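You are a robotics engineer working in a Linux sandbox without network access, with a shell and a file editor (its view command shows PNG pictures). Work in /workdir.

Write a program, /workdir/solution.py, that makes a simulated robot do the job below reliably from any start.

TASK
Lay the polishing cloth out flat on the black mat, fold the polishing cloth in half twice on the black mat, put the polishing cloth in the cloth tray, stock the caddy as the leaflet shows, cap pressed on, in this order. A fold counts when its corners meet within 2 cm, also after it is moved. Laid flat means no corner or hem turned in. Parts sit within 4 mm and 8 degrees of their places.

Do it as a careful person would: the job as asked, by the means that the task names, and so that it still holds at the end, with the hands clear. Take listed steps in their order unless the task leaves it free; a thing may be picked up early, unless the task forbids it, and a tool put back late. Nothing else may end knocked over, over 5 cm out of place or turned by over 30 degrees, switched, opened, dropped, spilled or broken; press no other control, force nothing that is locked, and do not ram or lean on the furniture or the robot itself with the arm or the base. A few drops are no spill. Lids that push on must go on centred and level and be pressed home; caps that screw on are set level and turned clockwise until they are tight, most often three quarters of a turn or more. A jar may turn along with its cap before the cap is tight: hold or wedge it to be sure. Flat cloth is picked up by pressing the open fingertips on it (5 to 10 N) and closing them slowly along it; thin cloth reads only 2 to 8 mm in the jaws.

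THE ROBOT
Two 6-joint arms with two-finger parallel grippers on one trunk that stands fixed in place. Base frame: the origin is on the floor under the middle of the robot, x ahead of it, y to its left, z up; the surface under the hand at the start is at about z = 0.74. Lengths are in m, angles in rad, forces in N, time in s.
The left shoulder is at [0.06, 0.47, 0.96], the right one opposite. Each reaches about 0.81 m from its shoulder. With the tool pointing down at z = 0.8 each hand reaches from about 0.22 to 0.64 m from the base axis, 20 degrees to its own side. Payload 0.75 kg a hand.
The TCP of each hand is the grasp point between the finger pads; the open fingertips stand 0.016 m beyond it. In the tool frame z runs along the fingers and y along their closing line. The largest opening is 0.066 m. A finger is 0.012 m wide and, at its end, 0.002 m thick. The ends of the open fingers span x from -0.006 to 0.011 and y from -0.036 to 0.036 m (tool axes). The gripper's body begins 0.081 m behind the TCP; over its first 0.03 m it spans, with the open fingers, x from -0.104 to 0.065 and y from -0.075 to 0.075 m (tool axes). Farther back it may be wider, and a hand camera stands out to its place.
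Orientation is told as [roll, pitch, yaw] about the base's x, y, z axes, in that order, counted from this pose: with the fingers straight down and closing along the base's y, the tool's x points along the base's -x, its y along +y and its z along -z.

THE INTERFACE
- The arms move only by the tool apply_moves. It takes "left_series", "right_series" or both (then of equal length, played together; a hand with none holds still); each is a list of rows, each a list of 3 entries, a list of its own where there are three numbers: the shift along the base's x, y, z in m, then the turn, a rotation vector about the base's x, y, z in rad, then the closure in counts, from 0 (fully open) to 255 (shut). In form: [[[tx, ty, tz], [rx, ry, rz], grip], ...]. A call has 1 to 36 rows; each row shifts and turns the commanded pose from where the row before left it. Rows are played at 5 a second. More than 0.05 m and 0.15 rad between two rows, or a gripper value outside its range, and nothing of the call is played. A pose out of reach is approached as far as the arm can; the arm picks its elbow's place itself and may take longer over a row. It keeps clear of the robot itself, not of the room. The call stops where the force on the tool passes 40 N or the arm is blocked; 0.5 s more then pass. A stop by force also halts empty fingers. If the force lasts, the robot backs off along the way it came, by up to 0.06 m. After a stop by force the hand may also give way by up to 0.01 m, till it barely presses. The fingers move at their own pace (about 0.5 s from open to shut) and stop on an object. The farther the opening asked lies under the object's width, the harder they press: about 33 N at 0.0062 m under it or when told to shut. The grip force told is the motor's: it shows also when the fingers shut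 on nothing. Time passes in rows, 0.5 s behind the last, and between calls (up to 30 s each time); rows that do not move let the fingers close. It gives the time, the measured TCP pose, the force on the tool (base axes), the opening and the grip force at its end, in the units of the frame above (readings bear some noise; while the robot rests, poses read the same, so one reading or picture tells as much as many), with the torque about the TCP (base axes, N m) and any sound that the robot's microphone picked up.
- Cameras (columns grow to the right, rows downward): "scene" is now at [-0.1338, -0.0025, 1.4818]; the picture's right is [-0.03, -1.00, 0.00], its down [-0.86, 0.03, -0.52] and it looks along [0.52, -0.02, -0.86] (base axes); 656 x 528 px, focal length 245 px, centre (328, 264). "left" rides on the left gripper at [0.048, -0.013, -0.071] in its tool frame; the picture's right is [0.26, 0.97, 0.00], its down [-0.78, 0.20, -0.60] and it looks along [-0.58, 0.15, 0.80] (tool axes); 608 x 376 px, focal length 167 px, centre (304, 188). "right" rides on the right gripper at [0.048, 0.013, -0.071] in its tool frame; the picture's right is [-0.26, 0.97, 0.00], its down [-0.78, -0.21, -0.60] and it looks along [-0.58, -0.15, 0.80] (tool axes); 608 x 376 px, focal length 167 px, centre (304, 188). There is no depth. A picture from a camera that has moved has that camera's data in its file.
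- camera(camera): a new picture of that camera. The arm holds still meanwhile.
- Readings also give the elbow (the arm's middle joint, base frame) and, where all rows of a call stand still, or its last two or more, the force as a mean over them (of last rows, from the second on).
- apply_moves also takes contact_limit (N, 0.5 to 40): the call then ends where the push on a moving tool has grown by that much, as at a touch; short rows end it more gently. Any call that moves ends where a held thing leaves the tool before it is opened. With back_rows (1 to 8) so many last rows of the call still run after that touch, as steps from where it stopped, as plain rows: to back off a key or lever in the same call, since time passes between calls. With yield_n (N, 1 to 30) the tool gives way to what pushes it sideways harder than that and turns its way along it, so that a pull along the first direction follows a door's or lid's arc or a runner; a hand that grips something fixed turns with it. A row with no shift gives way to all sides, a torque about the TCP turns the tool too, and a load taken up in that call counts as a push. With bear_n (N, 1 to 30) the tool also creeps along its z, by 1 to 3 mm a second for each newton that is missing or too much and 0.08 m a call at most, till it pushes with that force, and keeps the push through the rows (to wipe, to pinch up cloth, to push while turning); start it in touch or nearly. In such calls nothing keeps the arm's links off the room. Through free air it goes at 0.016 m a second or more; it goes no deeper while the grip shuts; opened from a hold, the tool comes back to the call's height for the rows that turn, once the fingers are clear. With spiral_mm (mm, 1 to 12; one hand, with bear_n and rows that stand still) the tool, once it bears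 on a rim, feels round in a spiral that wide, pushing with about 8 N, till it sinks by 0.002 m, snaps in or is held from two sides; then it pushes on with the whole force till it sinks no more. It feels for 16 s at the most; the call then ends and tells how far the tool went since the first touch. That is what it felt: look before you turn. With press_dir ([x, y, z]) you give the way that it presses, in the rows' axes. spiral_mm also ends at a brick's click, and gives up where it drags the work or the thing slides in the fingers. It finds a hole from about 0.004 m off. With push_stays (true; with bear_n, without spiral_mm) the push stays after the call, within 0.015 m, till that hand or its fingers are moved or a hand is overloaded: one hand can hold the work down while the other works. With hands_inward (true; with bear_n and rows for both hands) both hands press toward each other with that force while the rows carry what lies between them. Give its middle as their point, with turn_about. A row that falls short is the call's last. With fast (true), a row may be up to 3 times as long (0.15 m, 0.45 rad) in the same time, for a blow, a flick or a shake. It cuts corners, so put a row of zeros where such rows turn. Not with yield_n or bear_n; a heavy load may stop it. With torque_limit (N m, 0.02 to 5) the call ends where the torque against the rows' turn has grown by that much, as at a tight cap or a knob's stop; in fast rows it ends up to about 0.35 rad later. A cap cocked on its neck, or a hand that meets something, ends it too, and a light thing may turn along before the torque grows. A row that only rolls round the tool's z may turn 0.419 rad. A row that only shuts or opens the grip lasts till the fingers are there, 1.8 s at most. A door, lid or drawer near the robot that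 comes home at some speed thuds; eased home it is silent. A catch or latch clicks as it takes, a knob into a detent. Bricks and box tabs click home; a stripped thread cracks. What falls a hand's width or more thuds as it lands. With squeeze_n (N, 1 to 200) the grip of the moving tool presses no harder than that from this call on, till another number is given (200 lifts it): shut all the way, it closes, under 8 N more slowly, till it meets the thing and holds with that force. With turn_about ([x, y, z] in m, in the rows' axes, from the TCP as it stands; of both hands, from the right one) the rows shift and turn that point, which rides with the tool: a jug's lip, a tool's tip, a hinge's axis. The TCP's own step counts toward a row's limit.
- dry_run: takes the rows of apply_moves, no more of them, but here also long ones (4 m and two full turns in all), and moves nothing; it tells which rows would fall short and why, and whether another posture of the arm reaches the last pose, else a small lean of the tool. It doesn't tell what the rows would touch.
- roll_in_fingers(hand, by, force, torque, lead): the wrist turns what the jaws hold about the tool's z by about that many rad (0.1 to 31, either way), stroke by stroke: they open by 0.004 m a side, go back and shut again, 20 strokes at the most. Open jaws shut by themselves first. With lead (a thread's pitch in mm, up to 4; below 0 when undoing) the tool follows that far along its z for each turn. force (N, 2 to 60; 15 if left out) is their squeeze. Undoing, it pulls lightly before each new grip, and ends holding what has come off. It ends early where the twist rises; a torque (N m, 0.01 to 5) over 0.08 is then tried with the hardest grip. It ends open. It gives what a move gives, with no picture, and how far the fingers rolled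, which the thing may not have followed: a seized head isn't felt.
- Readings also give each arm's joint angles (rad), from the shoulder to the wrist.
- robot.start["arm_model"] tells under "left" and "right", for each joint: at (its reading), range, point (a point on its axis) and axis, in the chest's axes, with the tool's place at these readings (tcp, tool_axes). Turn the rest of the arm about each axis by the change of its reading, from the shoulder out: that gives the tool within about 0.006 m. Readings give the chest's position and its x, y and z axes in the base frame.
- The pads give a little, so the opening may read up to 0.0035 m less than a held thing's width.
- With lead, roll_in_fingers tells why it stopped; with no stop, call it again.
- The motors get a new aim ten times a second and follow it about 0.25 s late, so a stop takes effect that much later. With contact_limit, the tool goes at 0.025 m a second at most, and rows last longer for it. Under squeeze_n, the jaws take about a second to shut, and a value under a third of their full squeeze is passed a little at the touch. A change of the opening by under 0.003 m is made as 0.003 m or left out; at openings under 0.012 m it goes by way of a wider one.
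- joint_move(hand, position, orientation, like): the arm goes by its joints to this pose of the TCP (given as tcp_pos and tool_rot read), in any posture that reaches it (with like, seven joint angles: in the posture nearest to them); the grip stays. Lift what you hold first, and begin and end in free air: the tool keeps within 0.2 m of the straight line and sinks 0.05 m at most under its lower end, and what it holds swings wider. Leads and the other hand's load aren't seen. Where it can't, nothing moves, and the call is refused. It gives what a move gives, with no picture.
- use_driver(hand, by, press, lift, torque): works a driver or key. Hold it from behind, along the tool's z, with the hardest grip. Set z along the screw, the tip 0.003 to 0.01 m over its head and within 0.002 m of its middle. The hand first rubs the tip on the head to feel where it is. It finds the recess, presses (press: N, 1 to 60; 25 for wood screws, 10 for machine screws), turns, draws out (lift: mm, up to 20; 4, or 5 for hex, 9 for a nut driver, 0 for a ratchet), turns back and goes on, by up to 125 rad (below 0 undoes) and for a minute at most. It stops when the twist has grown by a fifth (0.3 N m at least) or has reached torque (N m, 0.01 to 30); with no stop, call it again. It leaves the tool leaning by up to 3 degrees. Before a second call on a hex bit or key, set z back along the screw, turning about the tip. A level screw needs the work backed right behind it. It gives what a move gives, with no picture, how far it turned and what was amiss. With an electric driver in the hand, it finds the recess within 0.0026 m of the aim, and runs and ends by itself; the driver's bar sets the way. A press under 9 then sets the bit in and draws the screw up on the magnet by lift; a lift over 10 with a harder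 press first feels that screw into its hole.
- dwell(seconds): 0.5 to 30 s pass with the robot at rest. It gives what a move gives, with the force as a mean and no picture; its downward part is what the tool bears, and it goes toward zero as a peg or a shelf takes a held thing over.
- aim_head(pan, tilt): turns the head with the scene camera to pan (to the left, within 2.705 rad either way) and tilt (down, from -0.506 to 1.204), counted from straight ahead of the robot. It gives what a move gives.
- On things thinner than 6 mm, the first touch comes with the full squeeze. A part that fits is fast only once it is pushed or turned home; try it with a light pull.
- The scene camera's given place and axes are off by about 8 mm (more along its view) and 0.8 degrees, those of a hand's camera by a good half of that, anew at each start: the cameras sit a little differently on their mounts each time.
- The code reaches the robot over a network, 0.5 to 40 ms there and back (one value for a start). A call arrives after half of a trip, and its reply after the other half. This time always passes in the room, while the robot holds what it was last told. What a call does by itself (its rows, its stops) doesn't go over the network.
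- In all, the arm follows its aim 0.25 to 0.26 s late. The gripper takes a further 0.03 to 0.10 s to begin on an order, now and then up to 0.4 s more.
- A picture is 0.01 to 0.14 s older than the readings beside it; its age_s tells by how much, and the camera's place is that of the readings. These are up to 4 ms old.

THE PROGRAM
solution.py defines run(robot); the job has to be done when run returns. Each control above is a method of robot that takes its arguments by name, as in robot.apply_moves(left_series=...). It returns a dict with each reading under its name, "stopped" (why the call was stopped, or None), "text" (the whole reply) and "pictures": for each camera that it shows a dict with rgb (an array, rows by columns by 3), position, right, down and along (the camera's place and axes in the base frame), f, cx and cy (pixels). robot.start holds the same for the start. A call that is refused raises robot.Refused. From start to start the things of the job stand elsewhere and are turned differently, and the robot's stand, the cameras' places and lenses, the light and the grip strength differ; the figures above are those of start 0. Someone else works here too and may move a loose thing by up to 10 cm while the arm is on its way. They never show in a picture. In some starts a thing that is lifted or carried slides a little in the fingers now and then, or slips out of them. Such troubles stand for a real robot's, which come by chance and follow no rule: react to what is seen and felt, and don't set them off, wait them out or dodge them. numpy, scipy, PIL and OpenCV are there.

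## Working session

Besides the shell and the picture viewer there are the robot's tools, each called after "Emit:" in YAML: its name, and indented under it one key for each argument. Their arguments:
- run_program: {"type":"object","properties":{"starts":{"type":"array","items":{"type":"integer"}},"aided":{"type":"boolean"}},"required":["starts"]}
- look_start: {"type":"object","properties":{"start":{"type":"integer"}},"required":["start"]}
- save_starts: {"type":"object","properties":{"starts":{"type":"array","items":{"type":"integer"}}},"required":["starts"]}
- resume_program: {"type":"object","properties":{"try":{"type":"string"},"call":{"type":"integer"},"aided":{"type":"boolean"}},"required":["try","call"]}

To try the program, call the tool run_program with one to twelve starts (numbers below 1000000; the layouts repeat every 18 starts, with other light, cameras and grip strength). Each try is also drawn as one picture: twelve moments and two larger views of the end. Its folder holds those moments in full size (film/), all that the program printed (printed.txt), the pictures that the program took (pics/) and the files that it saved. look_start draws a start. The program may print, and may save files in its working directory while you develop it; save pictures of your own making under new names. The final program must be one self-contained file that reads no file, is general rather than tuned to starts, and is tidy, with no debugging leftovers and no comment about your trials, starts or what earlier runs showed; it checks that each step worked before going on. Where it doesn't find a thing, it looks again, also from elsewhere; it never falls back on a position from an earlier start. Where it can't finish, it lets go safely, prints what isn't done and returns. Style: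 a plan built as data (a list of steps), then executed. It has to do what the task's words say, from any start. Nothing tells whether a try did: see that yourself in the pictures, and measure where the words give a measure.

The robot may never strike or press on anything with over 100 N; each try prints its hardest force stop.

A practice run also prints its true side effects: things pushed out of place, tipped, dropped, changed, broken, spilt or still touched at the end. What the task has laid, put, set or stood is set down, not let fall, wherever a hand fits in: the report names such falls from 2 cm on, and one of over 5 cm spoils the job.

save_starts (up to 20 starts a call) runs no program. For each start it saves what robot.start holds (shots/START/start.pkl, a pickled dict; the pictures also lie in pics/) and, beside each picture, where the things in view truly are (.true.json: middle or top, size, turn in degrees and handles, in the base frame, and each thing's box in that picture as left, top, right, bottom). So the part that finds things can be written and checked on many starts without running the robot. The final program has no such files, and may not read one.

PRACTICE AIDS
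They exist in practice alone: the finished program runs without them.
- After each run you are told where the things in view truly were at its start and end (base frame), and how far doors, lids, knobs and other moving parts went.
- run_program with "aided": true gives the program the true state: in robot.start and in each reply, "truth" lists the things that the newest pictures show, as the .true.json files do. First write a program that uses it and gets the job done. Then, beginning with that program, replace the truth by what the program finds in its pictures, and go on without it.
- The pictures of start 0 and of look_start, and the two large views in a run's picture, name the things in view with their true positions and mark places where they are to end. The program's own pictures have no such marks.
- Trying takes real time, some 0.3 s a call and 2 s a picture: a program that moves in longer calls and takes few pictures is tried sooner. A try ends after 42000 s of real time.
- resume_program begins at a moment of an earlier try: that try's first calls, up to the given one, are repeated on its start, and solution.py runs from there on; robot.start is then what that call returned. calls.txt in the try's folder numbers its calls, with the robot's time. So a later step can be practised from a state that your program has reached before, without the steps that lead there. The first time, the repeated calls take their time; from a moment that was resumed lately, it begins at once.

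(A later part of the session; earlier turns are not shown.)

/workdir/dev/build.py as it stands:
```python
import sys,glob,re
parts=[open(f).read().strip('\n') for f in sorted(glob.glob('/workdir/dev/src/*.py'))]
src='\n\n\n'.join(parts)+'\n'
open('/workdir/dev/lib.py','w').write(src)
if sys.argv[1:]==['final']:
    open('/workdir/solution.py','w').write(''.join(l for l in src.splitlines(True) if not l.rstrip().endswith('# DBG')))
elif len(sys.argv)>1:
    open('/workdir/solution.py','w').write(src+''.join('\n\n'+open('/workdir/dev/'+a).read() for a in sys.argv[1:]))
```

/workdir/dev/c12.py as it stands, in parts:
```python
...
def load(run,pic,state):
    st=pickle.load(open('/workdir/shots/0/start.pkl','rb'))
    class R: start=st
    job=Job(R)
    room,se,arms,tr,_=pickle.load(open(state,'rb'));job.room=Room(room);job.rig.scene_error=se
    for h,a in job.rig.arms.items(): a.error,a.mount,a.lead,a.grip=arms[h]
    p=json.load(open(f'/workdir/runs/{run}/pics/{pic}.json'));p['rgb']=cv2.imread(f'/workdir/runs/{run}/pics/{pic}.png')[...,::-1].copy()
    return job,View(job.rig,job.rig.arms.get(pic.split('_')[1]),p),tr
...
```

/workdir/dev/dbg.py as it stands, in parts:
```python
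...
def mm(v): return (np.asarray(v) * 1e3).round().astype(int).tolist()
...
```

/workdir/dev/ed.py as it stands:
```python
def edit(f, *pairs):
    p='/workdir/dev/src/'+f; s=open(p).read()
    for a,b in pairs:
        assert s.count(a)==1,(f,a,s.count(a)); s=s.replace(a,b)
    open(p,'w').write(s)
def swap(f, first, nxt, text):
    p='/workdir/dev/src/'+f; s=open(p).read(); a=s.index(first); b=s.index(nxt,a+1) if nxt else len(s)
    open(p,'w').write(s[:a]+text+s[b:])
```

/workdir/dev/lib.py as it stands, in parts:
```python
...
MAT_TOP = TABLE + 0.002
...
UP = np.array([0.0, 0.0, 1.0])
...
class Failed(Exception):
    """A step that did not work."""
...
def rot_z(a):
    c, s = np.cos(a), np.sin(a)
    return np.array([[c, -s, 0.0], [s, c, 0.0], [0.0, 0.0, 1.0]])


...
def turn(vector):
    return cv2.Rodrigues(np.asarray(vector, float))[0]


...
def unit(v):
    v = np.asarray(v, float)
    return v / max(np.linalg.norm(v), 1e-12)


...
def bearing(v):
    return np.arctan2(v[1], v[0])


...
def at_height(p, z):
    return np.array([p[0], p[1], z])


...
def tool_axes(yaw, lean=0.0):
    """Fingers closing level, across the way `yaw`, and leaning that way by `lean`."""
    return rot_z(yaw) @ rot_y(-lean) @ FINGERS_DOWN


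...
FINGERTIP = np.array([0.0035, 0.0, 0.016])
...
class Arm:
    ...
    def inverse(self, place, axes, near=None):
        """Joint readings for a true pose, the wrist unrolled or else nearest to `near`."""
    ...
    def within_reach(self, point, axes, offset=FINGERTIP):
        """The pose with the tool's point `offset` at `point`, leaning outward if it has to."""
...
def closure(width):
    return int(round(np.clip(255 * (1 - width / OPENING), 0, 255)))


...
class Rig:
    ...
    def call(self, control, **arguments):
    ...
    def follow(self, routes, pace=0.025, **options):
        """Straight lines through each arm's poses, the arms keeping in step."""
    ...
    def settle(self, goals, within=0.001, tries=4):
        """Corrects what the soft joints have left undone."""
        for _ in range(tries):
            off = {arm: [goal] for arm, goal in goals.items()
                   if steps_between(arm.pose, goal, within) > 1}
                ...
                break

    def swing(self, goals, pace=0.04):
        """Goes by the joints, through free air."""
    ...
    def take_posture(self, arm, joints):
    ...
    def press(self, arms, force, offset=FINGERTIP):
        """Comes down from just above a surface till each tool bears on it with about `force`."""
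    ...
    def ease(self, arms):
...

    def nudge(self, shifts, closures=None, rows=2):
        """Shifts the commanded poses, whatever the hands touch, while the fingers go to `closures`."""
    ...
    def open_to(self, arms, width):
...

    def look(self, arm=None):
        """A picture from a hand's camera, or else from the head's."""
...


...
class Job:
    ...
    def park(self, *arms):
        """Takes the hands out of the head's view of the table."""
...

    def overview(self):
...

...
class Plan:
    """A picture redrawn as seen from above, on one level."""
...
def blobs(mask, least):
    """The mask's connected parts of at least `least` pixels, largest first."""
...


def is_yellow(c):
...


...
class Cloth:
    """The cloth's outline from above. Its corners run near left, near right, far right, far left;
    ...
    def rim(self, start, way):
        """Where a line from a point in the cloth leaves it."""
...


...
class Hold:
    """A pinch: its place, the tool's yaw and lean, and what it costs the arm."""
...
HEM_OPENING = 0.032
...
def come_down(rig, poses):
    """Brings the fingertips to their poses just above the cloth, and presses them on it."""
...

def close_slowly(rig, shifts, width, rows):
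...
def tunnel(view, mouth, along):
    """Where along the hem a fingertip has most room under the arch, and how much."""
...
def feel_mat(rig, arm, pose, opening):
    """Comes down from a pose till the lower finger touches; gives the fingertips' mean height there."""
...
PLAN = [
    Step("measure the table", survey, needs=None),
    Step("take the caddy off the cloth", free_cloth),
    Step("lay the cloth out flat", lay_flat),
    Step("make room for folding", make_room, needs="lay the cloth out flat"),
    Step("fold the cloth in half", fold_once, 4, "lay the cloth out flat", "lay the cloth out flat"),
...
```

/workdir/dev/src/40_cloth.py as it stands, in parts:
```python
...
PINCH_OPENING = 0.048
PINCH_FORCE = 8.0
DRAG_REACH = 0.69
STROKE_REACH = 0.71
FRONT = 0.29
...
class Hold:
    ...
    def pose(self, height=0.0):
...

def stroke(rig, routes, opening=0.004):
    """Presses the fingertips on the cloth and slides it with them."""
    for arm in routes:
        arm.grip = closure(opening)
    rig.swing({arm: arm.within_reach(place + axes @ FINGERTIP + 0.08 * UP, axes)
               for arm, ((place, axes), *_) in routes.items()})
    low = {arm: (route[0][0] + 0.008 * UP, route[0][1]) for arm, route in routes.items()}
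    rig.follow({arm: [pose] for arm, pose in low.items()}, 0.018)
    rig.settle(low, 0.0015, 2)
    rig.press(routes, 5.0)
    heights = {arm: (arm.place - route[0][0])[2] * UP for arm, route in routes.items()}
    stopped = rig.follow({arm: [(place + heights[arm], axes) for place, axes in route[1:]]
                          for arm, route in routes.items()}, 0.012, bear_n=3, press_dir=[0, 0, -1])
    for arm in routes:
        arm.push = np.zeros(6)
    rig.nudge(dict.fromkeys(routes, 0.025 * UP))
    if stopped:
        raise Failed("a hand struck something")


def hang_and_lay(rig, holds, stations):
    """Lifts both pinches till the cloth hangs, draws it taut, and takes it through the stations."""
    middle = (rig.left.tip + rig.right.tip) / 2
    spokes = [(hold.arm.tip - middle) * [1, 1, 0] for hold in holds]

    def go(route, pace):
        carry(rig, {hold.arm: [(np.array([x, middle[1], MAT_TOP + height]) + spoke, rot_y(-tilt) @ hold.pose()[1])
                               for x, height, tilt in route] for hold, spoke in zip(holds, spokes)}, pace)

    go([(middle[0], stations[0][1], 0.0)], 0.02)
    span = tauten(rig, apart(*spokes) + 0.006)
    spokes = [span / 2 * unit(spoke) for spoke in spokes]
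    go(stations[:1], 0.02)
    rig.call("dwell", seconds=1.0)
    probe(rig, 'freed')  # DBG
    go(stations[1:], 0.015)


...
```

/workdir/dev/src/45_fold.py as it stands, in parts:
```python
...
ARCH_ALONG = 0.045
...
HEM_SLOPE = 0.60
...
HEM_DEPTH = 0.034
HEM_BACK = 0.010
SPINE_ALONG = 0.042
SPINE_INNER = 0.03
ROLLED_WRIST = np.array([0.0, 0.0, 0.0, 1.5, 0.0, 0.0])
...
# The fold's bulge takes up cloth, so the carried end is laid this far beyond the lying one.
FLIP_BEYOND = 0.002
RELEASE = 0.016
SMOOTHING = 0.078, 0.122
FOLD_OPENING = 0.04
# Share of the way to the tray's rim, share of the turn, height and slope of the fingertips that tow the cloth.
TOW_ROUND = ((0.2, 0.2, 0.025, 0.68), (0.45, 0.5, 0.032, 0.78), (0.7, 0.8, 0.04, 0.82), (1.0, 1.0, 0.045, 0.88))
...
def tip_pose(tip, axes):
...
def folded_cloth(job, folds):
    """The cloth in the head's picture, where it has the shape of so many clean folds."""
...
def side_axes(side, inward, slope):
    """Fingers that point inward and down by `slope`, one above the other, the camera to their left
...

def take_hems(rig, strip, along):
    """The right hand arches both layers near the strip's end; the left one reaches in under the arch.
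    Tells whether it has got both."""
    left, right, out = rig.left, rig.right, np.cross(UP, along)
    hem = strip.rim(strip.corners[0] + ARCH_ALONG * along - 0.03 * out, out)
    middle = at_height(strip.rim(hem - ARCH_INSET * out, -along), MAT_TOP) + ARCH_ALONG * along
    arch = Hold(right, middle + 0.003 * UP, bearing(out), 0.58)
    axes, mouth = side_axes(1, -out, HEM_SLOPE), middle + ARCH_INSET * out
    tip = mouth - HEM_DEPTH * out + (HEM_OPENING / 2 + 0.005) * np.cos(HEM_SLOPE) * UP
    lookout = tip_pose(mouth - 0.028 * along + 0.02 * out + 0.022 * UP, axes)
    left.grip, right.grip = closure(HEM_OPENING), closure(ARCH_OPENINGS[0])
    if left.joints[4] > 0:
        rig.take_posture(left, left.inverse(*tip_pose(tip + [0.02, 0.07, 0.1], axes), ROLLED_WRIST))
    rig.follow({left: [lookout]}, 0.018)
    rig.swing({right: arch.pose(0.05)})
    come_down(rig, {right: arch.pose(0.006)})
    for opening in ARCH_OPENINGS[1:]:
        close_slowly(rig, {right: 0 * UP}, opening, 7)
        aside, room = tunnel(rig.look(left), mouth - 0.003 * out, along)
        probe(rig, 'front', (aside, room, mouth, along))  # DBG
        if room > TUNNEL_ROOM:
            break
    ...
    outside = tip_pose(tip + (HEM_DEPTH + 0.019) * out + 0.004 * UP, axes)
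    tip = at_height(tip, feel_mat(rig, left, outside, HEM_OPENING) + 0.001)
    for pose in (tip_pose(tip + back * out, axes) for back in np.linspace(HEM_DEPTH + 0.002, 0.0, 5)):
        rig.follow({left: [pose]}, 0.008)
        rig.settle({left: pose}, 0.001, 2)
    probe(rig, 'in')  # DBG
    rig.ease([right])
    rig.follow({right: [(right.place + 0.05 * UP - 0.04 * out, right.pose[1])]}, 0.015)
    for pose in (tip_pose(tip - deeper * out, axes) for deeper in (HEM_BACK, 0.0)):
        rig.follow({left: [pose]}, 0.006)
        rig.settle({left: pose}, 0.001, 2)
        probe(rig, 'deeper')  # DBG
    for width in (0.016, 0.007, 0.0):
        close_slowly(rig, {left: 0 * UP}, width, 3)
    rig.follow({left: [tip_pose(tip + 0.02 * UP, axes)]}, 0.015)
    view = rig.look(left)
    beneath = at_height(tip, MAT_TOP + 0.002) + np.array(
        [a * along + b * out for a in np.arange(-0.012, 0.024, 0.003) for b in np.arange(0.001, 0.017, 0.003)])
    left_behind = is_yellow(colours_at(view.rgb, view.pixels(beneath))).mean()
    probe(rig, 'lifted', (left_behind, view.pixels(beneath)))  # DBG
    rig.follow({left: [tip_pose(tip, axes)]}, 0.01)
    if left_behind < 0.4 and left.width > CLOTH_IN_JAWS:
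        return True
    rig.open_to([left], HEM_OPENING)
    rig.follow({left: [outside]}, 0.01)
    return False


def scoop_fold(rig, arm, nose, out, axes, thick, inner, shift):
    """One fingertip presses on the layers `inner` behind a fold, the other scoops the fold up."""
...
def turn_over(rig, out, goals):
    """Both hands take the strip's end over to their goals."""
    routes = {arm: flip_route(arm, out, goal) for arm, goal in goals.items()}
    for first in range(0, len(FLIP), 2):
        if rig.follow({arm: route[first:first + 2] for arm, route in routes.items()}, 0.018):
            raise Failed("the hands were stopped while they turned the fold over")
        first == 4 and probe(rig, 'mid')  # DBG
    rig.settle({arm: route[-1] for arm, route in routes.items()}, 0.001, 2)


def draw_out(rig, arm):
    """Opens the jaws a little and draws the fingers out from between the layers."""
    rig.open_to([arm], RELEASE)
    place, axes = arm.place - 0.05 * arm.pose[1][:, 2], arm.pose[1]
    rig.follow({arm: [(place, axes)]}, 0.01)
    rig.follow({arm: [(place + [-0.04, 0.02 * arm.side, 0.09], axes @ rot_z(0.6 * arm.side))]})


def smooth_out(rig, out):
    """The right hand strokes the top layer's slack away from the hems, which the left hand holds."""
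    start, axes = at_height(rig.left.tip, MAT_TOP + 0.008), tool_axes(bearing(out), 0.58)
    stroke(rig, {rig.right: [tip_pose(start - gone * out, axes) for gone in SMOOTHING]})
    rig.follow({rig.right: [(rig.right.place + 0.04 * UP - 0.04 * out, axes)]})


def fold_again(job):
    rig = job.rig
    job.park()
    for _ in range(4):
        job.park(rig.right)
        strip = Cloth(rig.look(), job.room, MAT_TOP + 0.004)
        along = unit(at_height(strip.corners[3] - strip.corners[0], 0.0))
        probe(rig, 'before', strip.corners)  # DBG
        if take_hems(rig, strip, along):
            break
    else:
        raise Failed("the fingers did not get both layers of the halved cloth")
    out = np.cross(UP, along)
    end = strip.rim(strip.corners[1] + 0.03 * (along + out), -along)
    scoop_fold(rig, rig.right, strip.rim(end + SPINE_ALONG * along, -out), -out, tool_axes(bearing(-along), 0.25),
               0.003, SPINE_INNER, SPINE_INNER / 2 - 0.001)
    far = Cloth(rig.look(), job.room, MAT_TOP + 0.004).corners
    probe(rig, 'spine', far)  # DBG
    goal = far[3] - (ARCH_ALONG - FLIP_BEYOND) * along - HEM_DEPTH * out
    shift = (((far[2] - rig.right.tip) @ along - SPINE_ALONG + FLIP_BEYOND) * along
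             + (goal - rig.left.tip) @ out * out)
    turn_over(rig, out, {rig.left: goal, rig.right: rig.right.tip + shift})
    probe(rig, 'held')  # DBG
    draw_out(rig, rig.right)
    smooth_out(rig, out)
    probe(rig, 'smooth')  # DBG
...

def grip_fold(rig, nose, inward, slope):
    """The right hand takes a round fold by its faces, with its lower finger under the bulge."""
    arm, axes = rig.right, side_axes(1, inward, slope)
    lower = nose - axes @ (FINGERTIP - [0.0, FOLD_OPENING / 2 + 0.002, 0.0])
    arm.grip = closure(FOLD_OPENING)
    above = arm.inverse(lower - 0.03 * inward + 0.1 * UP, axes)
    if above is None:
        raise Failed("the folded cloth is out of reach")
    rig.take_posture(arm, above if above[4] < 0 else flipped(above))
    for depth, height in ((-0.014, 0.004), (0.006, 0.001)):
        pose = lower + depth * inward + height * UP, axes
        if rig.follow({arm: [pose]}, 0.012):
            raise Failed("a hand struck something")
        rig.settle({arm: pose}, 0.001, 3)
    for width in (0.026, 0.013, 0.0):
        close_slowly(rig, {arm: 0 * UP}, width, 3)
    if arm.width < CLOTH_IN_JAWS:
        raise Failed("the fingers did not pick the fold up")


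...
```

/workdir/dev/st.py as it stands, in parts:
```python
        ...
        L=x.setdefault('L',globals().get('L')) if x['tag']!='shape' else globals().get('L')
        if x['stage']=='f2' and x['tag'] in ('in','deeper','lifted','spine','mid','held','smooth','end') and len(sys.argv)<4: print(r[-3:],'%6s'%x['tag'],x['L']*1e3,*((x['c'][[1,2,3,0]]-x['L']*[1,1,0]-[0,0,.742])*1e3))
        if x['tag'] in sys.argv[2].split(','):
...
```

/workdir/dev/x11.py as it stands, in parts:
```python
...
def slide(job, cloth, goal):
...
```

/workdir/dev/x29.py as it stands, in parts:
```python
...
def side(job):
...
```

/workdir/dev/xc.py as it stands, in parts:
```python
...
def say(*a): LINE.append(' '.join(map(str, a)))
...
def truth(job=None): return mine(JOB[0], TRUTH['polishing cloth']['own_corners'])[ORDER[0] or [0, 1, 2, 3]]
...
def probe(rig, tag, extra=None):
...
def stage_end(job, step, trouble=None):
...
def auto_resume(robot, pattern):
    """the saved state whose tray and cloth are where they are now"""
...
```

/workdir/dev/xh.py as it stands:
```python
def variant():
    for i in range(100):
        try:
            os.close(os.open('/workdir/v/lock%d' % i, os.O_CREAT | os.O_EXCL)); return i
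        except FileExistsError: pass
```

```bash
cd /workdir/dev && python3 - <<'E'
from ed import *
edit('45_fold.py',
("""HEM_BACK = 0.010
""",""),
("""    for pose in (tip_pose(tip - deeper * out, axes) for deeper in (HEM_BACK, 0.0)):
        rig.follow({left: [pose]}, 0.006)
        rig.settle({left: pose}, 0.001, 2)
        probe(rig, 'deeper')  # DBG
""",""),
("""        first == 4 and probe(rig, 'mid')  # DBG
""","""        probe(rig, 'mid%d' % first)  # DBG
"""),
("""    if left.joints[4] > 0:
        rig.take_posture(left, left.inverse(*tip_pose(tip + [0.02, 0.07, 0.1], axes), ROLLED_WRIST))
""",""),
("""def take_hems(rig, strip, along):""",'''def corner_near(view, guess, way):
    """The cloth's outermost point in a direction, close to where it is thought to be."""
    plan = Plan(view, guess[2], guess - 0.03, guess + 0.03, 0.0005)
    parts = blobs(is_yellow(plan.rgb), 200)
    if not parts:
        raise Failed("the cloth's corner is not where it was")
    points = plan.places[parts[0]]
    return points[np.argsort(points @ way)[-6:]].mean(0)


def sight_corner(rig, corner, along):
    """Looks at the strip's far corner from beside it; the head sees it too far off where it curls up."""
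    left, out = rig.left, np.cross(UP, along)
    axes, tip = side_axes(1, -out, HEM_SLOPE), corner - 0.048 * along + 0.02 * out + 0.03 * UP
    rig.take_posture(left, left.inverse(*tip_pose(tip + [-0.15, 0.03, 0.1], axes), ROLLED_WRIST))
    if rig.follow({left: [tip_pose(tip, axes)]}):
        raise Failed("a hand struck something")
    rig.call("dwell", seconds=0.5)
    return corner_near(rig.look(left), corner, along + out)


def take_hems(rig, strip, along):'''),
("""    rig.follow({left: [tip_pose(tip, axes)]}, 0.01)
    if left_behind""","""    rig.follow({left: [tip_pose(tip, axes)]}, 0.01)
    if left_behind"""))
swap('45_fold.py','def draw_out(','def grip_fold(','''def draw_out(rig, arm):
    """Opens the jaws a little and draws the fingers out from between the layers."""
    rig.open_to([arm], RELEASE)
    rig.follow({arm: [(arm.place - 0.05 * arm.pose[1][:, 2], arm.pose[1])]}, 0.01)


def roll_away(rig, arm):
    rig.follow({arm: [(arm.place + [-0.04, 0.02 * arm.side, 0.09], arm.pose[1] @ rot_z(0.6 * arm.side))]})


def smooth_out(rig, along):
    """The hands take turns at holding the fold down and at stroking its slack out to their side."""
    left, right, out = rig.left, rig.right, np.cross(UP, along)
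    start, axes = at_height(left.tip, MAT_TOP + 0.009), left.pose[1]
    rig.settle({left: tip_pose(start, axes)}, 0.001, 2)
    rig.press([left], 5.0)
    probe(rig, 'pinned')  # DBG
    draw_out(rig, right)
    roll_away(rig, right)
    route = [tip_pose(start - gone * out, tool_axes(bearing(out), 0.58)) for gone in SMOOTHING]
    right.grip = closure(STROKE_OPENING)
    rig.swing({right: (route[0][0] + 0.08 * UP, route[0][1])})
    slide(rig, {right: route})
    probe(rig, 'smooth')  # DBG
    rig.ease([left])
    rig.follow({left: [(left.place + 0.008 * UP, left.pose[1])]}, 0.008)
    draw_out(rig, left)
    probe(rig, 'free')  # DBG
    rig.open_to([left], STROKE_OPENING)
    route = [tip_pose(start + a * along + b * out, turn(-0.15 * out) @ axes) for a, b in CORNER_STROKE]
    rig.follow({left: [(route[0][0] + 0.035 * UP, route[0][1])]})
    slide(rig, {left: route})
    probe(rig, 'combed')  # DBG
    rig.nudge({arm: 0.03 * UP for arm in (left, right)})
    roll_away(rig, left)


def fold_again(job):
    rig = job.rig
    strip = Cloth(job.overview(), job.room, MAT_TOP + 0.004)
    along = unit(at_height(strip.corners[3] - strip.corners[0], 0.0))
    sighted = sight_corner(rig, strip.corners[3], along)
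    curl = (strip.corners[3] - sighted) @ along
    probe(rig, 'sighted', (sighted, strip.corners[3]))  # DBG
    for _ in range(4):
        job.park(rig.right)
        probe(rig, 'before', strip.corners)  # DBG
        if take_hems(rig, strip, along):
            break
        job.park(rig.right)
        strip = Cloth(rig.look(), job.room, MAT_TOP + 0.004)
    else:
        raise Failed("the fingers did not get both layers of the halved cloth")
    out = np.cross(UP, along)
    end = strip.rim(strip.corners[1] + 0.03 * (along + out), -along)
    scoop_fold(rig, rig.right, strip.rim(end + SPINE_ALONG * along, -out), -out, tool_axes(bearing(-along), 0.25),
               0.003, SPINE_INNER, SPINE_INNER / 2 - 0.001)
    far = Cloth(rig.look(), job.room, MAT_TOP + 0.004).corners
    probe(rig, 'spine', far)  # DBG
    goal = far[3] - (curl + ARCH_ALONG - FLIP_BEYOND) * along - (HEM_DEPTH + 0.003) * out
    shift = (((far[2] - rig.right.tip) @ along - SPINE_ALONG + 0.002) * along
             + (goal - rig.left.tip) @ out * out)
    turn_over(rig, out, {rig.left: goal, rig.right: rig.right.tip + shift})
    probe(rig, 'held', goal)  # DBG
    smooth_out(rig, along)
    folded_cloth(job, 2)
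    job.fold_heading = bearing(along)


''')
edit('45_fold.py',("""        job.park(rig.right)
        probe(rig, 'before'""","""        probe(rig, 'before'"""),
("FLIP_BEYOND = 0.002","FLIP_BEYOND = 0.006"),
("SMOOTHING = 0.078, 0.122\n","SMOOTHING = 0.078, 0.122\nCORNER_STROKE = (0.016, -0.015), (0.028, 0.036)\n"),
("def smooth_out(rig, along):","def smooth_out(rig, goal, along):"),
("start, axes = at_height(left.tip, MAT_TOP + 0.009), left.pose[1]","start, axes = at_height(goal, MAT_TOP + 0.009), left.pose[1]"),
("    smooth_out(rig, along)\n","    smooth_out(rig, goal, along)\n"))
swap('40_cloth.py','def stroke(rig','def hang_and_lay(','''def slide(rig, routes):
    """Presses the fingertips on the cloth from just above it, and slides it with them."""
    low = {arm: (route[0][0] + 0.008 * UP, route[0][1]) for arm, route in routes.items()}
    rig.follow({arm: [pose] for arm, pose in low.items()}, 0.018)
    rig.settle(low, 0.0015, 2)
    rig.press(routes, 5.0)
    heights = {arm: (arm.place - route[0][0])[2] * UP for arm, route in routes.items()}
    stopped = rig.follow({arm: [(place + heights[arm], axes) for place, axes in route[1:]]
                          for arm, route in routes.items()}, 0.012, bear_n=3, press_dir=[0, 0, -1])
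    for arm in routes:
        arm.push = np.zeros(6)
    if stopped:
        raise Failed("a hand struck something")


def stroke(rig, routes):
    for arm in routes:
        arm.grip = closure(STROKE_OPENING)
    rig.swing({arm: arm.within_reach(place + axes @ FINGERTIP + 0.08 * UP, axes)
               for arm, ((place, axes), *_) in routes.items()})
    slide(rig, routes)
    rig.nudge(dict.fromkeys(routes, 0.025 * UP))


''')
edit('40_cloth.py',("PINCH_FORCE = 8.0\n","PINCH_FORCE = 8.0\nSTROKE_OPENING = 0.004\n"))
E
cd .. ; cat > dev/x61.py <<'E'
def main(robot):
    PICS.extend(['smooth', 'free', 'combed']); PROBES.extend(['mid0', 'mid2', 'mid4', 'pinned', 'tow']); STOP[0] = True; STAGE[0] = 'f2'
    try:
        job = auto_resume(robot, '148*')
        for step in PLAN[6:8]:
            step.action(job); stage_end(job, step)
    finally: print(' | '.join(LINE))
E
sed -i "/tag == 'tow' and tag in PROBES/d" dev/xc.py
sed -i "s/x\['tag'\] in ('in','deeper','lifted','spine','mid','held','smooth','end')/x['tag'] not in ('shape','front','felt','in','mid6','before')/; s/x\['stage'\]=='f2' and/x['stage'] in ('f2','tray') and/" dev/st.py; python3 dev/build.py dbg.py xh.py xc.py x61.py
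```

```text
(no output)
```

Emit:
resume_program:
  try: "148_start542"
  call: 214
  aided: true

```text
start 542: the program ran to its end; ended at 352 s after 5 calls; force stops 1, the hardest at 40 N; side effects: ck caddy is still touched; picture: runs/153_start542/film.png
truly, at the start (base frame, m): polishing cloth middle [0.363, 0.294, 0.754], its own corners [[0.311, 0.366, 0.741], [0.277, 0.201, 0.745], [0.458, 0.208, 0.755], [0.456, 0.375, 0.741]], 37% lying open; black mat top [0.455, -0.05, 0.742], turned -90.0 degrees; cloth tray top [0.396, -0.436, 0.744], turned -90.0 degrees; cleaning caddy middle [0.557, 0.181, 0.757], turned -103.0 degrees; dropper bottle middle [0.67, -0.318, 0.78], turned 177.0 degrees; dust blower middle [0.609, -0.573, 0.797], turned 76.0 degrees; swab tube middle [0.404, -0.581, 0.78], turned -71.0 degrees; dropper cap middle [0.636, -0.372, 0.75], turned -178.0 degrees; cloth tray middle [0.396, -0.436, 0.752], turned -90.0 degrees
truly, at the end (base frame, m): polishing cloth middle [0.439, -0.032, 0.745], its own corners [[0.282, 0.035, 0.744], [0.582, 0.039, 0.743], [0.589, 0.041, 0.751], [0.291, 0.04, 0.744]], 53% lying open; black mat top [0.455, -0.05, 0.742], turned -90.0 degrees; cloth tray top [0.396, -0.436, 0.744], turned -90.0 degrees; cleaning caddy middle [0.556, 0.265, 0.756], turned -103.0 degrees; dropper bottle middle [0.67, -0.318, 0.78], turned 177.0 degrees; dust blower middle [0.609, -0.573, 0.797], turned 76.0 degrees; swab tube middle [0.404, -0.581, 0.78], turned -71.0 degrees; dropper cap middle [0.636, -0.372, 0.75], turned -178.0 degrees; leaflet middle [0.783, 0.201, 0.873], turned -84.0 degrees; cloth tray middle [0.396, -0.436, 0.752], turned -90.0 degrees
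   [call 219 stopped: stopped in row 8 (left hand): the force on the tool passed its limit at 40 N (the readings are from after the stop); the commanded pose is now the mea]

ERR Failed('a hand struck something') ['main:2591', 'fold_again:1489', 'sight_corner:1356']
```

```bash
cd /workdir && python3 dev/st.py '153*' smooth,free,combed; python3 -c "
import pickle
for r in pickle.load(open('runs/153_start542/res.pkl','rb')):
    if r['tag']=='sighted': print(r['extra'],r['c'][[1,2]])"
```

```text
Traceback (most recent call last):
  File "/workdir/dev/st.py", line 6, in <module>
    R=pickle.load(open(r+'/res.pkl','rb'))
                  ~~~~^^^^^^^^^^^^^^^^^^^
FileNotFoundError: [Errno 2] No such file or directory: '/workdir/runs/153_start542/res.pkl'
Traceback (most recent call last):
  File "<string>", line 3, in <module>
    for r in pickle.load(open('runs/153_start542/res.pkl','rb')):
                         ~~~~^^^^^^^^^^^^^^^^^^^^^^^^^^^^^^^^^^
FileNotFoundError: [Errno 2] No such file or directory: 'runs/153_start542/res.pkl'
```

```bash
cd /workdir/dev && python3 - <<'E'
from ed import *
edit('45_fold.py',
("side_axes(1, -out, HEM_SLOPE), corner - 0.048 * along + 0.02 * out + 0.03 * UP","side_axes(1, -out, 0.8), corner - 0.042 * along + 0.07 * UP"),
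("tip + [-0.15, 0.03, 0.1]","tip + [-0.15, 0.03, 0.06]"))
E
cd ..; python3 dev/build.py dbg.py xh.py xc.py x61.py
```

```text
(no output)
```

Emit:
resume_program:
  try: "148_start542"
  call: 214
  aided: true

```text
start 542: the program ran to its end; ended at 520 s after 153 calls; force stops 0; side effects: none; picture: runs/154_start542/film.png
truly, at the start (base frame, m): polishing cloth middle [0.363, 0.294, 0.754], its own corners [[0.311, 0.366, 0.741], [0.277, 0.201, 0.745], [0.458, 0.208, 0.755], [0.456, 0.375, 0.741]], 37% lying open; black mat top [0.455, -0.05, 0.742], turned -90.0 degrees; cloth tray top [0.396, -0.436, 0.744], turned -90.0 degrees; cleaning caddy middle [0.557, 0.181, 0.757], turned -103.0 degrees; dropper bottle middle [0.67, -0.318, 0.78], turned 177.0 degrees; dust blower middle [0.609, -0.573, 0.797], turned 76.0 degrees; swab tube middle [0.404, -0.581, 0.78], turned -71.0 degrees; dropper cap middle [0.636, -0.372, 0.75], turned -178.0 degrees; cloth tray middle [0.396, -0.436, 0.752], turned -90.0 degrees
truly, at the end (base frame, m): polishing cloth middle [0.409, -0.439, 0.749], its own corners [[0.356, -0.354, 0.747], [0.331, -0.382, 0.745], [0.328, -0.371, 0.749], [0.345, -0.357, 0.747]], 28% lying open; black mat top [0.455, -0.05, 0.742], turned -90.0 degrees; cloth tray top [0.396, -0.436, 0.744], turned -90.0 degrees; cleaning caddy middle [0.556, 0.265, 0.756], turned -103.0 degrees; dropper bottle middle [0.67, -0.318, 0.78], turned 177.0 degrees; dust blower middle [0.609, -0.573, 0.797], turned 76.0 degrees; swab tube middle [0.404, -0.581, 0.78], turned -71.0 degrees; dropper cap middle [0.636, -0.372, 0.75], turned -178.0 degrees; cloth tray middle [0.396, -0.436, 0.752], turned -90.0 degrees
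t1/10 | dz-2.2 | s0.0 | f2@328 x 9 26 50 y 5 -7 -28 W57 | w3.4 | tray@367 x -3 14 25 y 11 25 28 W38
```

```bash
cd /workdir && python3 dev/st.py '154*' smooth,free,combed; python3 -c "
import pickle
for r in pickle.load(open('runs/154_start542/res.pkl','rb')):
    if r['tag']=='sighted': print(r['extra'],r['c'][[1,2]])"
```

```text
542 sighted [545.  47. 806.] [38. -7.  1.] [45. -5.  9.] [-253.   -7.    2.] [-262.  -12.    2.]
542 lifted [328.   7. 775.] [237.  40.   1.] [244.  43.   9.] [-42.  27.  34.] [-47.  21.  17.]
542  spine [329.   5. 763.] [233.  33.   1.] [241.  36.   9.] [-43.  26.  22.] [-52.  14.  13.]
542   mid0 [360.   3. 799.] [203.  35.   1.] [211.  38.   9.] [-35.  28.  67.] [-45.  21.  49.]
542   mid2 [423.   4. 826.] [136.  36.   1.] [143.  39.   8.] [-12.  21. 125.] [-41.  19.  88.]
542   mid4 [492.   4. 798.] [67. 36.  1.] [75. 39.  8.] [28. 28. 83.] [-36.  10.  74.]
542   held [537.  -1. 759.] [22. 41.  1.] [31. 44.  9.] [37. 24. 34.] [-18.  -0.  52.]
542 pinned [537.   2. 748.] [22. 39.  1.] [31. 42. 10.] [38. 25. 24.] [-17.   9.  41.]
542 smooth [538.   2. 749.] [22. 38.  1.] [32. 41.  8.] [37. 25. 23.] [48.  8.  6.]
542   free [532.  42. 783.] [25.  1.  1.] [35.  4.  6.] [ 49. -12.   4.] [ 68. -38.   1.]
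542 combed [556.  28. 751.] [-5. 56.  1.] [ 4. 61.  9.] [20. 48.  8.] [44. 26.  1.]
542    end [556.  28. 751.] [-8. 64.  1.] [ 1. 69.  6.] [18. 57.  4.] [42. 37.  1.]
542 picked [ 196.  441. 1011.] [ 353. -349.    1.] [ 362. -343.    5.] [ 379. -356.    3.] [ 396. -373.    1.]
542    tow [ 196.  441. 1011.] [ 278. -376.    1.] [ 285. -369.    5.] [ 305. -377.    3.] [ 320. -389.    2.]
542    tow [ 195.  441. 1011.] [ 189. -436.    1.] [ 193. -426.    5.] [ 214. -426.    3.] [ 232. -432.    2.]
542    tow [ 195.  441. 1011.] [ 132. -531.    1.] [ 132. -520.    5.] [ 152. -512.    3.] [ 170. -510.    1.]
542    tow [ 195.  441. 1011.] [ 132. -672.    1.] [ 128. -661.    5.] [ 145. -647.    3.] [ 161. -639.    1.]
542    tow [ 195.  441. 1011.] [ 135. -741.   -1.] [ 131. -725.    5.] [ 147. -713.   -1.] [ 160. -707.   -1.]
542    tow [ 195.  441. 1011.] [ 134. -795.    3.] [ 130. -784.    8.] [ 148. -772.   17.] [ 157. -769.   25.]
542    tow [ 195.  441. 1011.] [ 138. -823.    3.] [ 135. -812.    7.] [ 152. -798.    5.] [ 164. -795.    5.]
542    end [ 195.  441. 1011.] [ 138. -823.    3.] [ 135. -812.    7.] [ 152. -798.    5.] [ 163. -795.    5.]
(array([0.59087281, 0.03922522, 0.746     ]), array([0.59012281, 0.04280855, 0.746     ])) [[0.58296958 0.04032757 0.743     ]
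 [0.58996185 0.04235442 0.751     ]]
```

View /workdir/v/a.png

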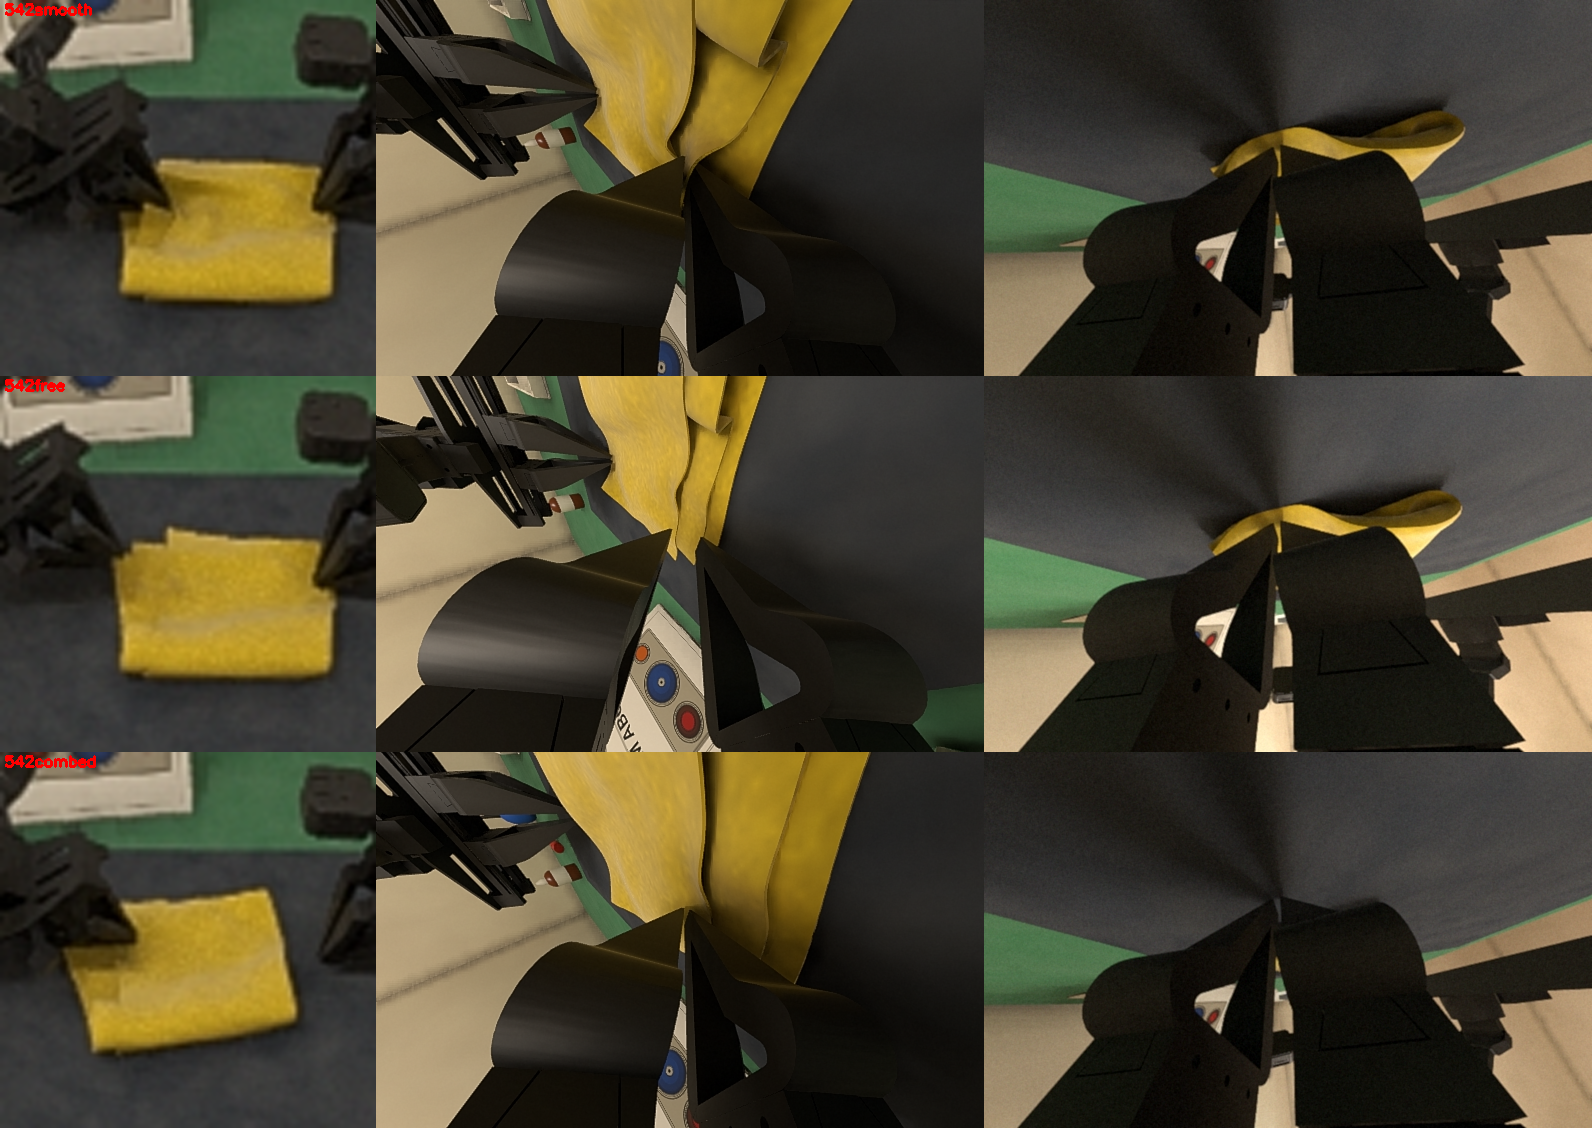

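```bash
cd /workdir; python3 - <<'E'
import sys,glob,pickle,numpy as np
np.set_printoptions(precision=0,suppress=True,linewidth=200)
print('room | L4-L3 before | far drag | L3, L4 lifted rel tip | L4-L3 spine | L4-L3 end')
for d in sorted(glob.glob('runs/12[59]*')+glob.glob('runs/148*')+glob.glob('runs/15[124]*')):
    try: R=pickle.load(open(d+'/res.pkl','rb'))
    except Exception: continue
    g=lambda tag,st=None:[r for r in R if r['tag']==tag and (st is None or r['stage']==st)]
    if not g('end','f2') or not g('held') or d[-3:]=='504': continue
    c=lambda r:r['c'][[1,2,3,0]]*1e3
    b,l,s,e=g('before')[-1],g('lifted')[-1],g('spine')[-1],g('end','f2')[-1]
    f=lambda v:' '.join('%3.0f'%x for x in v)+' |'
    print(d[-3:],'c' if int(d[-3:])%18 in (0,2,17) else ' ','%2.0f'%(g('front')[-1]['extra'][1]*1e3),'w%.1f'%(l['w'][0]*1e3),f((c(b)[3]-c(b)[2])[:2]),f((c(l)-c(b))[0,:1]),f(c(l)[2]-l['L']*1e3),f(c(l)[3]-l['L']*1e3),f(c(s)[3]-c(s)[2]),f(c(e)[3]-c(e)[2]))
E
```

```text
room | L4-L3 before | far drag | L3, L4 lifted rel tip | L4-L3 spine | L4-L3 end
456    7 w2.4  -5   1 | -15 | -38  24  12 | -39  26   4 |  -1   2  -8 |   9  -5   1 |
457    7 w3.1  -5   1 | -25 | -44  23  -1 | -40  26  -2 |   8   7  -6 |   3  -7   1 |
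458    5 w2.6  -3   2 | -28 | -48  30   4 | -45  33  -0 |   4   4  -4 |   3   0   1 |
459    8 w2.4  -5   2 | -20 | -47  23   4 | -41  24   5 |   6   1   1 |  -0  -5   2 |
460    7 w2.4  -5  -2 | -26 | -47  24   6 | -48  21   3 |  -2  -2  -3 |  10 -11   5 |
461    8 w2.7  -3   2 | -19 | -46  27   6 | -43  28   7 |   3   2   1 |  -0   1   2 |
462    8 w2.4  -7  -0 | -16 | -46  22   3 | -41  23   1 |   5   0  -2 |   6 -10   2 |
463    7 w2.6  -5   1 | -25 | -47  19   3 | -42  23  -1 |   6   5  -5 |   3  -6   3 |
464    7 w3.3  -4   4 | -23 | -47  19   1 | -41  24  -1 |   7   8  -7 |   1  -4   5 |
465    6 w3.0  -3   1 | -22 | -48  21   2 | -42  24   4 |   7   3   3 |   1  -2   1 |
466    7 w2.3  -2   3 | -14 | -47  24   3 | -41  25   4 |   6   3   3 |   1  -9   1 |
469    7 w2.5  -3   3 | -21 | -47  23   6 | -40  25   8 |   7   3   1 |   3  -5   1 |
468 c  4 w2.2   3  -1 | -19 | -52  22   6 | -50  21  -2 |   2   0  -9 |   8 -17   8 |
470 c  6 w2.5  -3   2 | -23 | -43  25   2 | -39  26   4 |   5   1   2 |   3  -8   1 |
471    8 w2.8  -5   2 | -22 | -47  20   5 | -43  21   6 |   4   5  -1 |   2  -7   4 |
472    6 w2.6  -4   1 | -26 | -48  24   6 | -45  23   4 |   3  -1  -2 |   5 -10   1 |
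473    7 w2.4  -6   2 | -16 | -47  22   6 | -50  24   4 |  -2   6  -6 |  10  -4   3 |
485 c  7 w2.2  -5   1 | -17 | -46  24   5 | -43  23   4 |   2  -0  -1 |   3  -6   1 |
486 c  8 w2.3  -5   1 | -20 | -48  22   6 | -42  24   8 |   6   4   3 |   2  -6   0 |
488 c  7 w2.5  -4   4 | -21 | -46  21   4 | -42  25   7 |   4   4   3 |   3  -5   1 |
491    7 w2.5  -4   2 | -18 | -47  25   3 | -42  27   4 |   4   0   3 |   0  -2   1 |
503 c  6 w2.5  -7   3 | -20 | -43  19   8 | -42  21   7 |   3  -0  -2 |  11 -11  -2 |
509    7 w3.2  -6   4 | -19 | -46  21  -0 | -41  26  -6 |   8   6  -6 |   3  -1   1 |
521 c  6 w2.4  -2   3 | -18 | -46  24   3 | -40  27   6 |   6   3   2 |   0  -5   2 |
522 c  6 w2.2  -2  -1 | -10 | -47  20  12 | -46  17   5 |  -1  -4  -9 |   7 -18   5 |
524 c  6 w2.7  -3   1 | -10 | -40  24  14 | -36  16  -4 |   4  -8 -18 |  -4  -5  11 |
527    7 w2.6  -2   3 |  -9 | -43  30   7 | -42  35   1 |   1   5  -6 |   6  -4   2 |
539 c  6 w2.3  -4   5 | -20 | -46  25   8 | -53  25   6 |  -6   1  -2 |  14  -8  -4 |
540 c  5 w2.9  -3   3 | -19 | -39  28  15 | -35  15  -3 |   5 -12 -19 |  -5  -2  12 |
542 c 10 w2.8  -9  -5 | -15 | -44  24   9 | -51  15   3 |  -9 -13  -6 |  16 -17  -2 |
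545    6 w2.3  -2   3 | -16 | -48  24   5 | -48  25   3 |   1   1  -1 |   6  -5   1 |
542 c 10 w2.4  -9  -5 | -21 | -28  19  15 | -35  14   3 |  -8  -9 -10 |  13 -11  -2 |
542 c 10 w2.0  -9  -5 | -18 | -49  23   1 | -58  11  -5 |  -9 -18  -4 |  -2 -17  16 |
542 c 10 w2.2  -9  -5 | -18 | -42  27   1 | -47  21 -16 |  -9 -12  -9 |  24 -21  -3 |
```

```bash
cd /workdir && cat > dev/x62.py <<'E'
def shot(rig, tag, arm=None):
    v = rig.look(arm or rig.left); SHOTS.append((tag, v.rgb, arm is None)); pickle.dump(SHOTS, open('shots.pkl', 'wb'))
SHOTS = []
def trial(job, inset=0.034, ops=(0.056, 0.040), more=None, depth=0.034, slope=0.6, early=False):
    rig = job.rig; job.park(rig.right)
    strip = Cloth(rig.look(), job.room, MAT_TOP + 0.004); along = unit(at_height(strip.corners[3] - strip.corners[0], 0.0))
    left, right, out = rig.left, rig.right, np.cross(UP, along)
    c = truth()[[3, 0]]; say('\nbefore', mm(c[1] - c[0]))
    hem = strip.rim(strip.corners[0] + ARCH_ALONG * along - 0.03 * out, out)
    middle = at_height(strip.rim(hem - inset * out, -along), MAT_TOP) + ARCH_ALONG * along
    arch = Hold(right, middle + 0.003 * UP, bearing(out), 0.58)
    axes, mouth = side_axes(1, -out, slope), middle + inset * out
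    tip = mouth - depth * out + (HEM_OPENING / 2 + 0.005) * np.cos(slope) * UP
    lookout = tip_pose(mouth - 0.028 * along + 0.02 * out + 0.022 * UP, axes)
    left.grip, right.grip = closure(HEM_OPENING), closure(ops[0])
    if left.joints[4] > 0: rig.take_posture(left, left.inverse(*tip_pose(tip + [0.02, 0.07, 0.1], axes), ROLLED_WRIST))
    rig.follow({left: [lookout]}, 0.018); shot(rig, 'start')
    rig.swing({right: arch.pose(0.05)})
    come_down(rig, {right: arch.pose(0.006)})
    close_slowly(rig, {right: 0 * UP}, ops[1], 7)
    aside, room = tunnel(rig.look(left), mouth - 0.003 * out, along); shot(rig, 'arch'); say('t', mm([aside, room]))
    tip = tip + aside * along
    outside = tip_pose(tip + (depth + 0.019) * out + 0.004 * UP, axes)
    tip = at_height(tip, feel_mat(rig, left, outside, HEM_OPENING) + 0.001)
    for k, pose in enumerate(tip_pose(tip + back * out, axes) for back in np.linspace(depth + 0.002, 0.0, 5)):
        rig.follow({left: [pose]}, 0.008)
        rig.settle({left: pose}, 0.001, 2)
        if k == 2 and more: close_slowly(rig, {right: 0 * UP}, more, 5)
        if k >= 2: shot(rig, 'in%d' % k)
    if early:
        for width in (0.016, 0.007, 0.0): close_slowly(rig, {left: 0 * UP}, width, 3)
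    rig.ease([right])
    rig.follow({right: [(right.place + 0.05 * UP - 0.04 * out, right.pose[1])]}, 0.015); shot(rig, 'released')
    for width in (0.016, 0.007, 0.0) * (not early):
        close_slowly(rig, {left: 0 * UP}, width, 3)
        if width == 0.016: shot(rig, 'half')
    if early: shot(rig, 'half')
    rig.follow({left: [tip_pose(tip + 0.02 * UP, axes)]}, 0.015); shot(rig, 'lifted')
    rig.look(); c = truth()[[3, 0]]; say('lifted', mm(c - left.tip), 'w%.1f' % (left.width * 1e3))
    rig.follow({left: [tip_pose(tip, axes)]}, 0.01); rig.open_to([left], HEM_OPENING); rig.follow({left: [outside]}, 0.01)
def main(robot):
    try:
        job = auto_resume(robot, '148*')
        for k in TRIALS: trial(job, **k)
    finally: print(' | '.join(LINE))
TRIALS = [dict(), dict(more=0.028), dict(inset=0.02), dict(early=True)]
E
cat > dev/sh.py <<'E'
import sys,glob,pickle,cv2,numpy as np
S=pickle.load(open(glob.glob('/workdir/runs/'+sys.argv[1])[0]+'/shots.pkl','rb')); cols=int(sys.argv[2]); ims=[]
for tag,rgb,own in S:
    im=np.ascontiguousarray(np.rot90(np.asarray(rgb).astype(np.uint8)[80:280,225:385,::-1],1)); im=cv2.resize(im,(1900//cols,1520//cols),interpolation=cv2.INTER_CUBIC)
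    im=(255*(im/255.)**.6).astype(np.uint8); cv2.putText(im,tag,(4,14),0,.45,(0,0,255),1); ims.append(im)
while len(ims)%cols: ims.append(ims[0]*0)
cv2.imwrite('/workdir/v/a.png',np.vstack([np.hstack(ims[i:i+cols]) for i in range(0,len(ims),cols)]))
E
python3 dev/build.py dbg.py xh.py xc.py x62.py
```

```text
(no output)
```

Emit:
resume_program:
  try: "148_start542"
  call: 214
  aided: true

```text
start 542: the program ran to its end; ended at 592 s after 234 calls; force stops 0; side effects: none; picture: runs/155_start542/film.png
truly, at the start (base frame, m): polishing cloth middle [0.363, 0.294, 0.754], its own corners [[0.311, 0.366, 0.741], [0.277, 0.201, 0.745], [0.458, 0.208, 0.755], [0.456, 0.375, 0.741]], 37% lying open; black mat top [0.455, -0.05, 0.742], turned -90.0 degrees; cloth tray top [0.396, -0.436, 0.744], turned -90.0 degrees; cleaning caddy middle [0.557, 0.181, 0.757], turned -103.0 degrees; dropper bottle middle [0.67, -0.318, 0.78], turned 177.0 degrees; dust blower middle [0.609, -0.573, 0.797], turned 76.0 degrees; swab tube middle [0.404, -0.581, 0.78], turned -71.0 degrees; dropper cap middle [0.636, -0.372, 0.75], turned -178.0 degrees; cloth tray middle [0.396, -0.436, 0.752], turned -90.0 degrees
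truly, at the end (base frame, m): polishing cloth middle [0.395, -0.029, 0.745], its own corners [[0.232, 0.012, 0.745], [0.522, 0.063, 0.743], [0.531, 0.066, 0.751], [0.242, 0.026, 0.743]], 54% lying open; black mat top [0.455, -0.05, 0.742], turned -90.0 degrees; cloth tray top [0.396, -0.436, 0.744], turned -90.0 degrees; cleaning caddy middle [0.556, 0.265, 0.756], turned -103.0 degrees; dropper bottle middle [0.67, -0.318, 0.78], turned 177.0 degrees; dust blower middle [0.609, -0.573, 0.797], turned 76.0 degrees; swab tube middle [0.404, -0.581, 0.78], turned -71.0 degrees; dropper cap middle [0.636, -0.372, 0.75], turned -178.0 degrees; cloth tray middle [0.396, -0.436, 0.752], turned -90.0 degrees

before [-9, -5, 0] | t [-1, 9] | dz-2.1 | lifted [[-45, 23, 8], [-53, 13, 2]] w2.2 | 
before [-8, -8, 1] | t [2, 10] | dz-2.2 | lifted [[-46, 27, 0], [-58, 17, -31]] w1.8 | 
before [-14, -14, 2] | t [5, 12] | dz5.4 | lifted [[-51, 24, -40], [-62, 11, -39]] w0.0 | 
before [-11, -13, 1] | t [-14, -3] | dz20.8 | lifted [[-26, 24, -54], [-36, 10, -52]] w0.0
```

```bash
cd /workdir && python3 dev/sh.py '155*' 8
```

```text
(no output)
```

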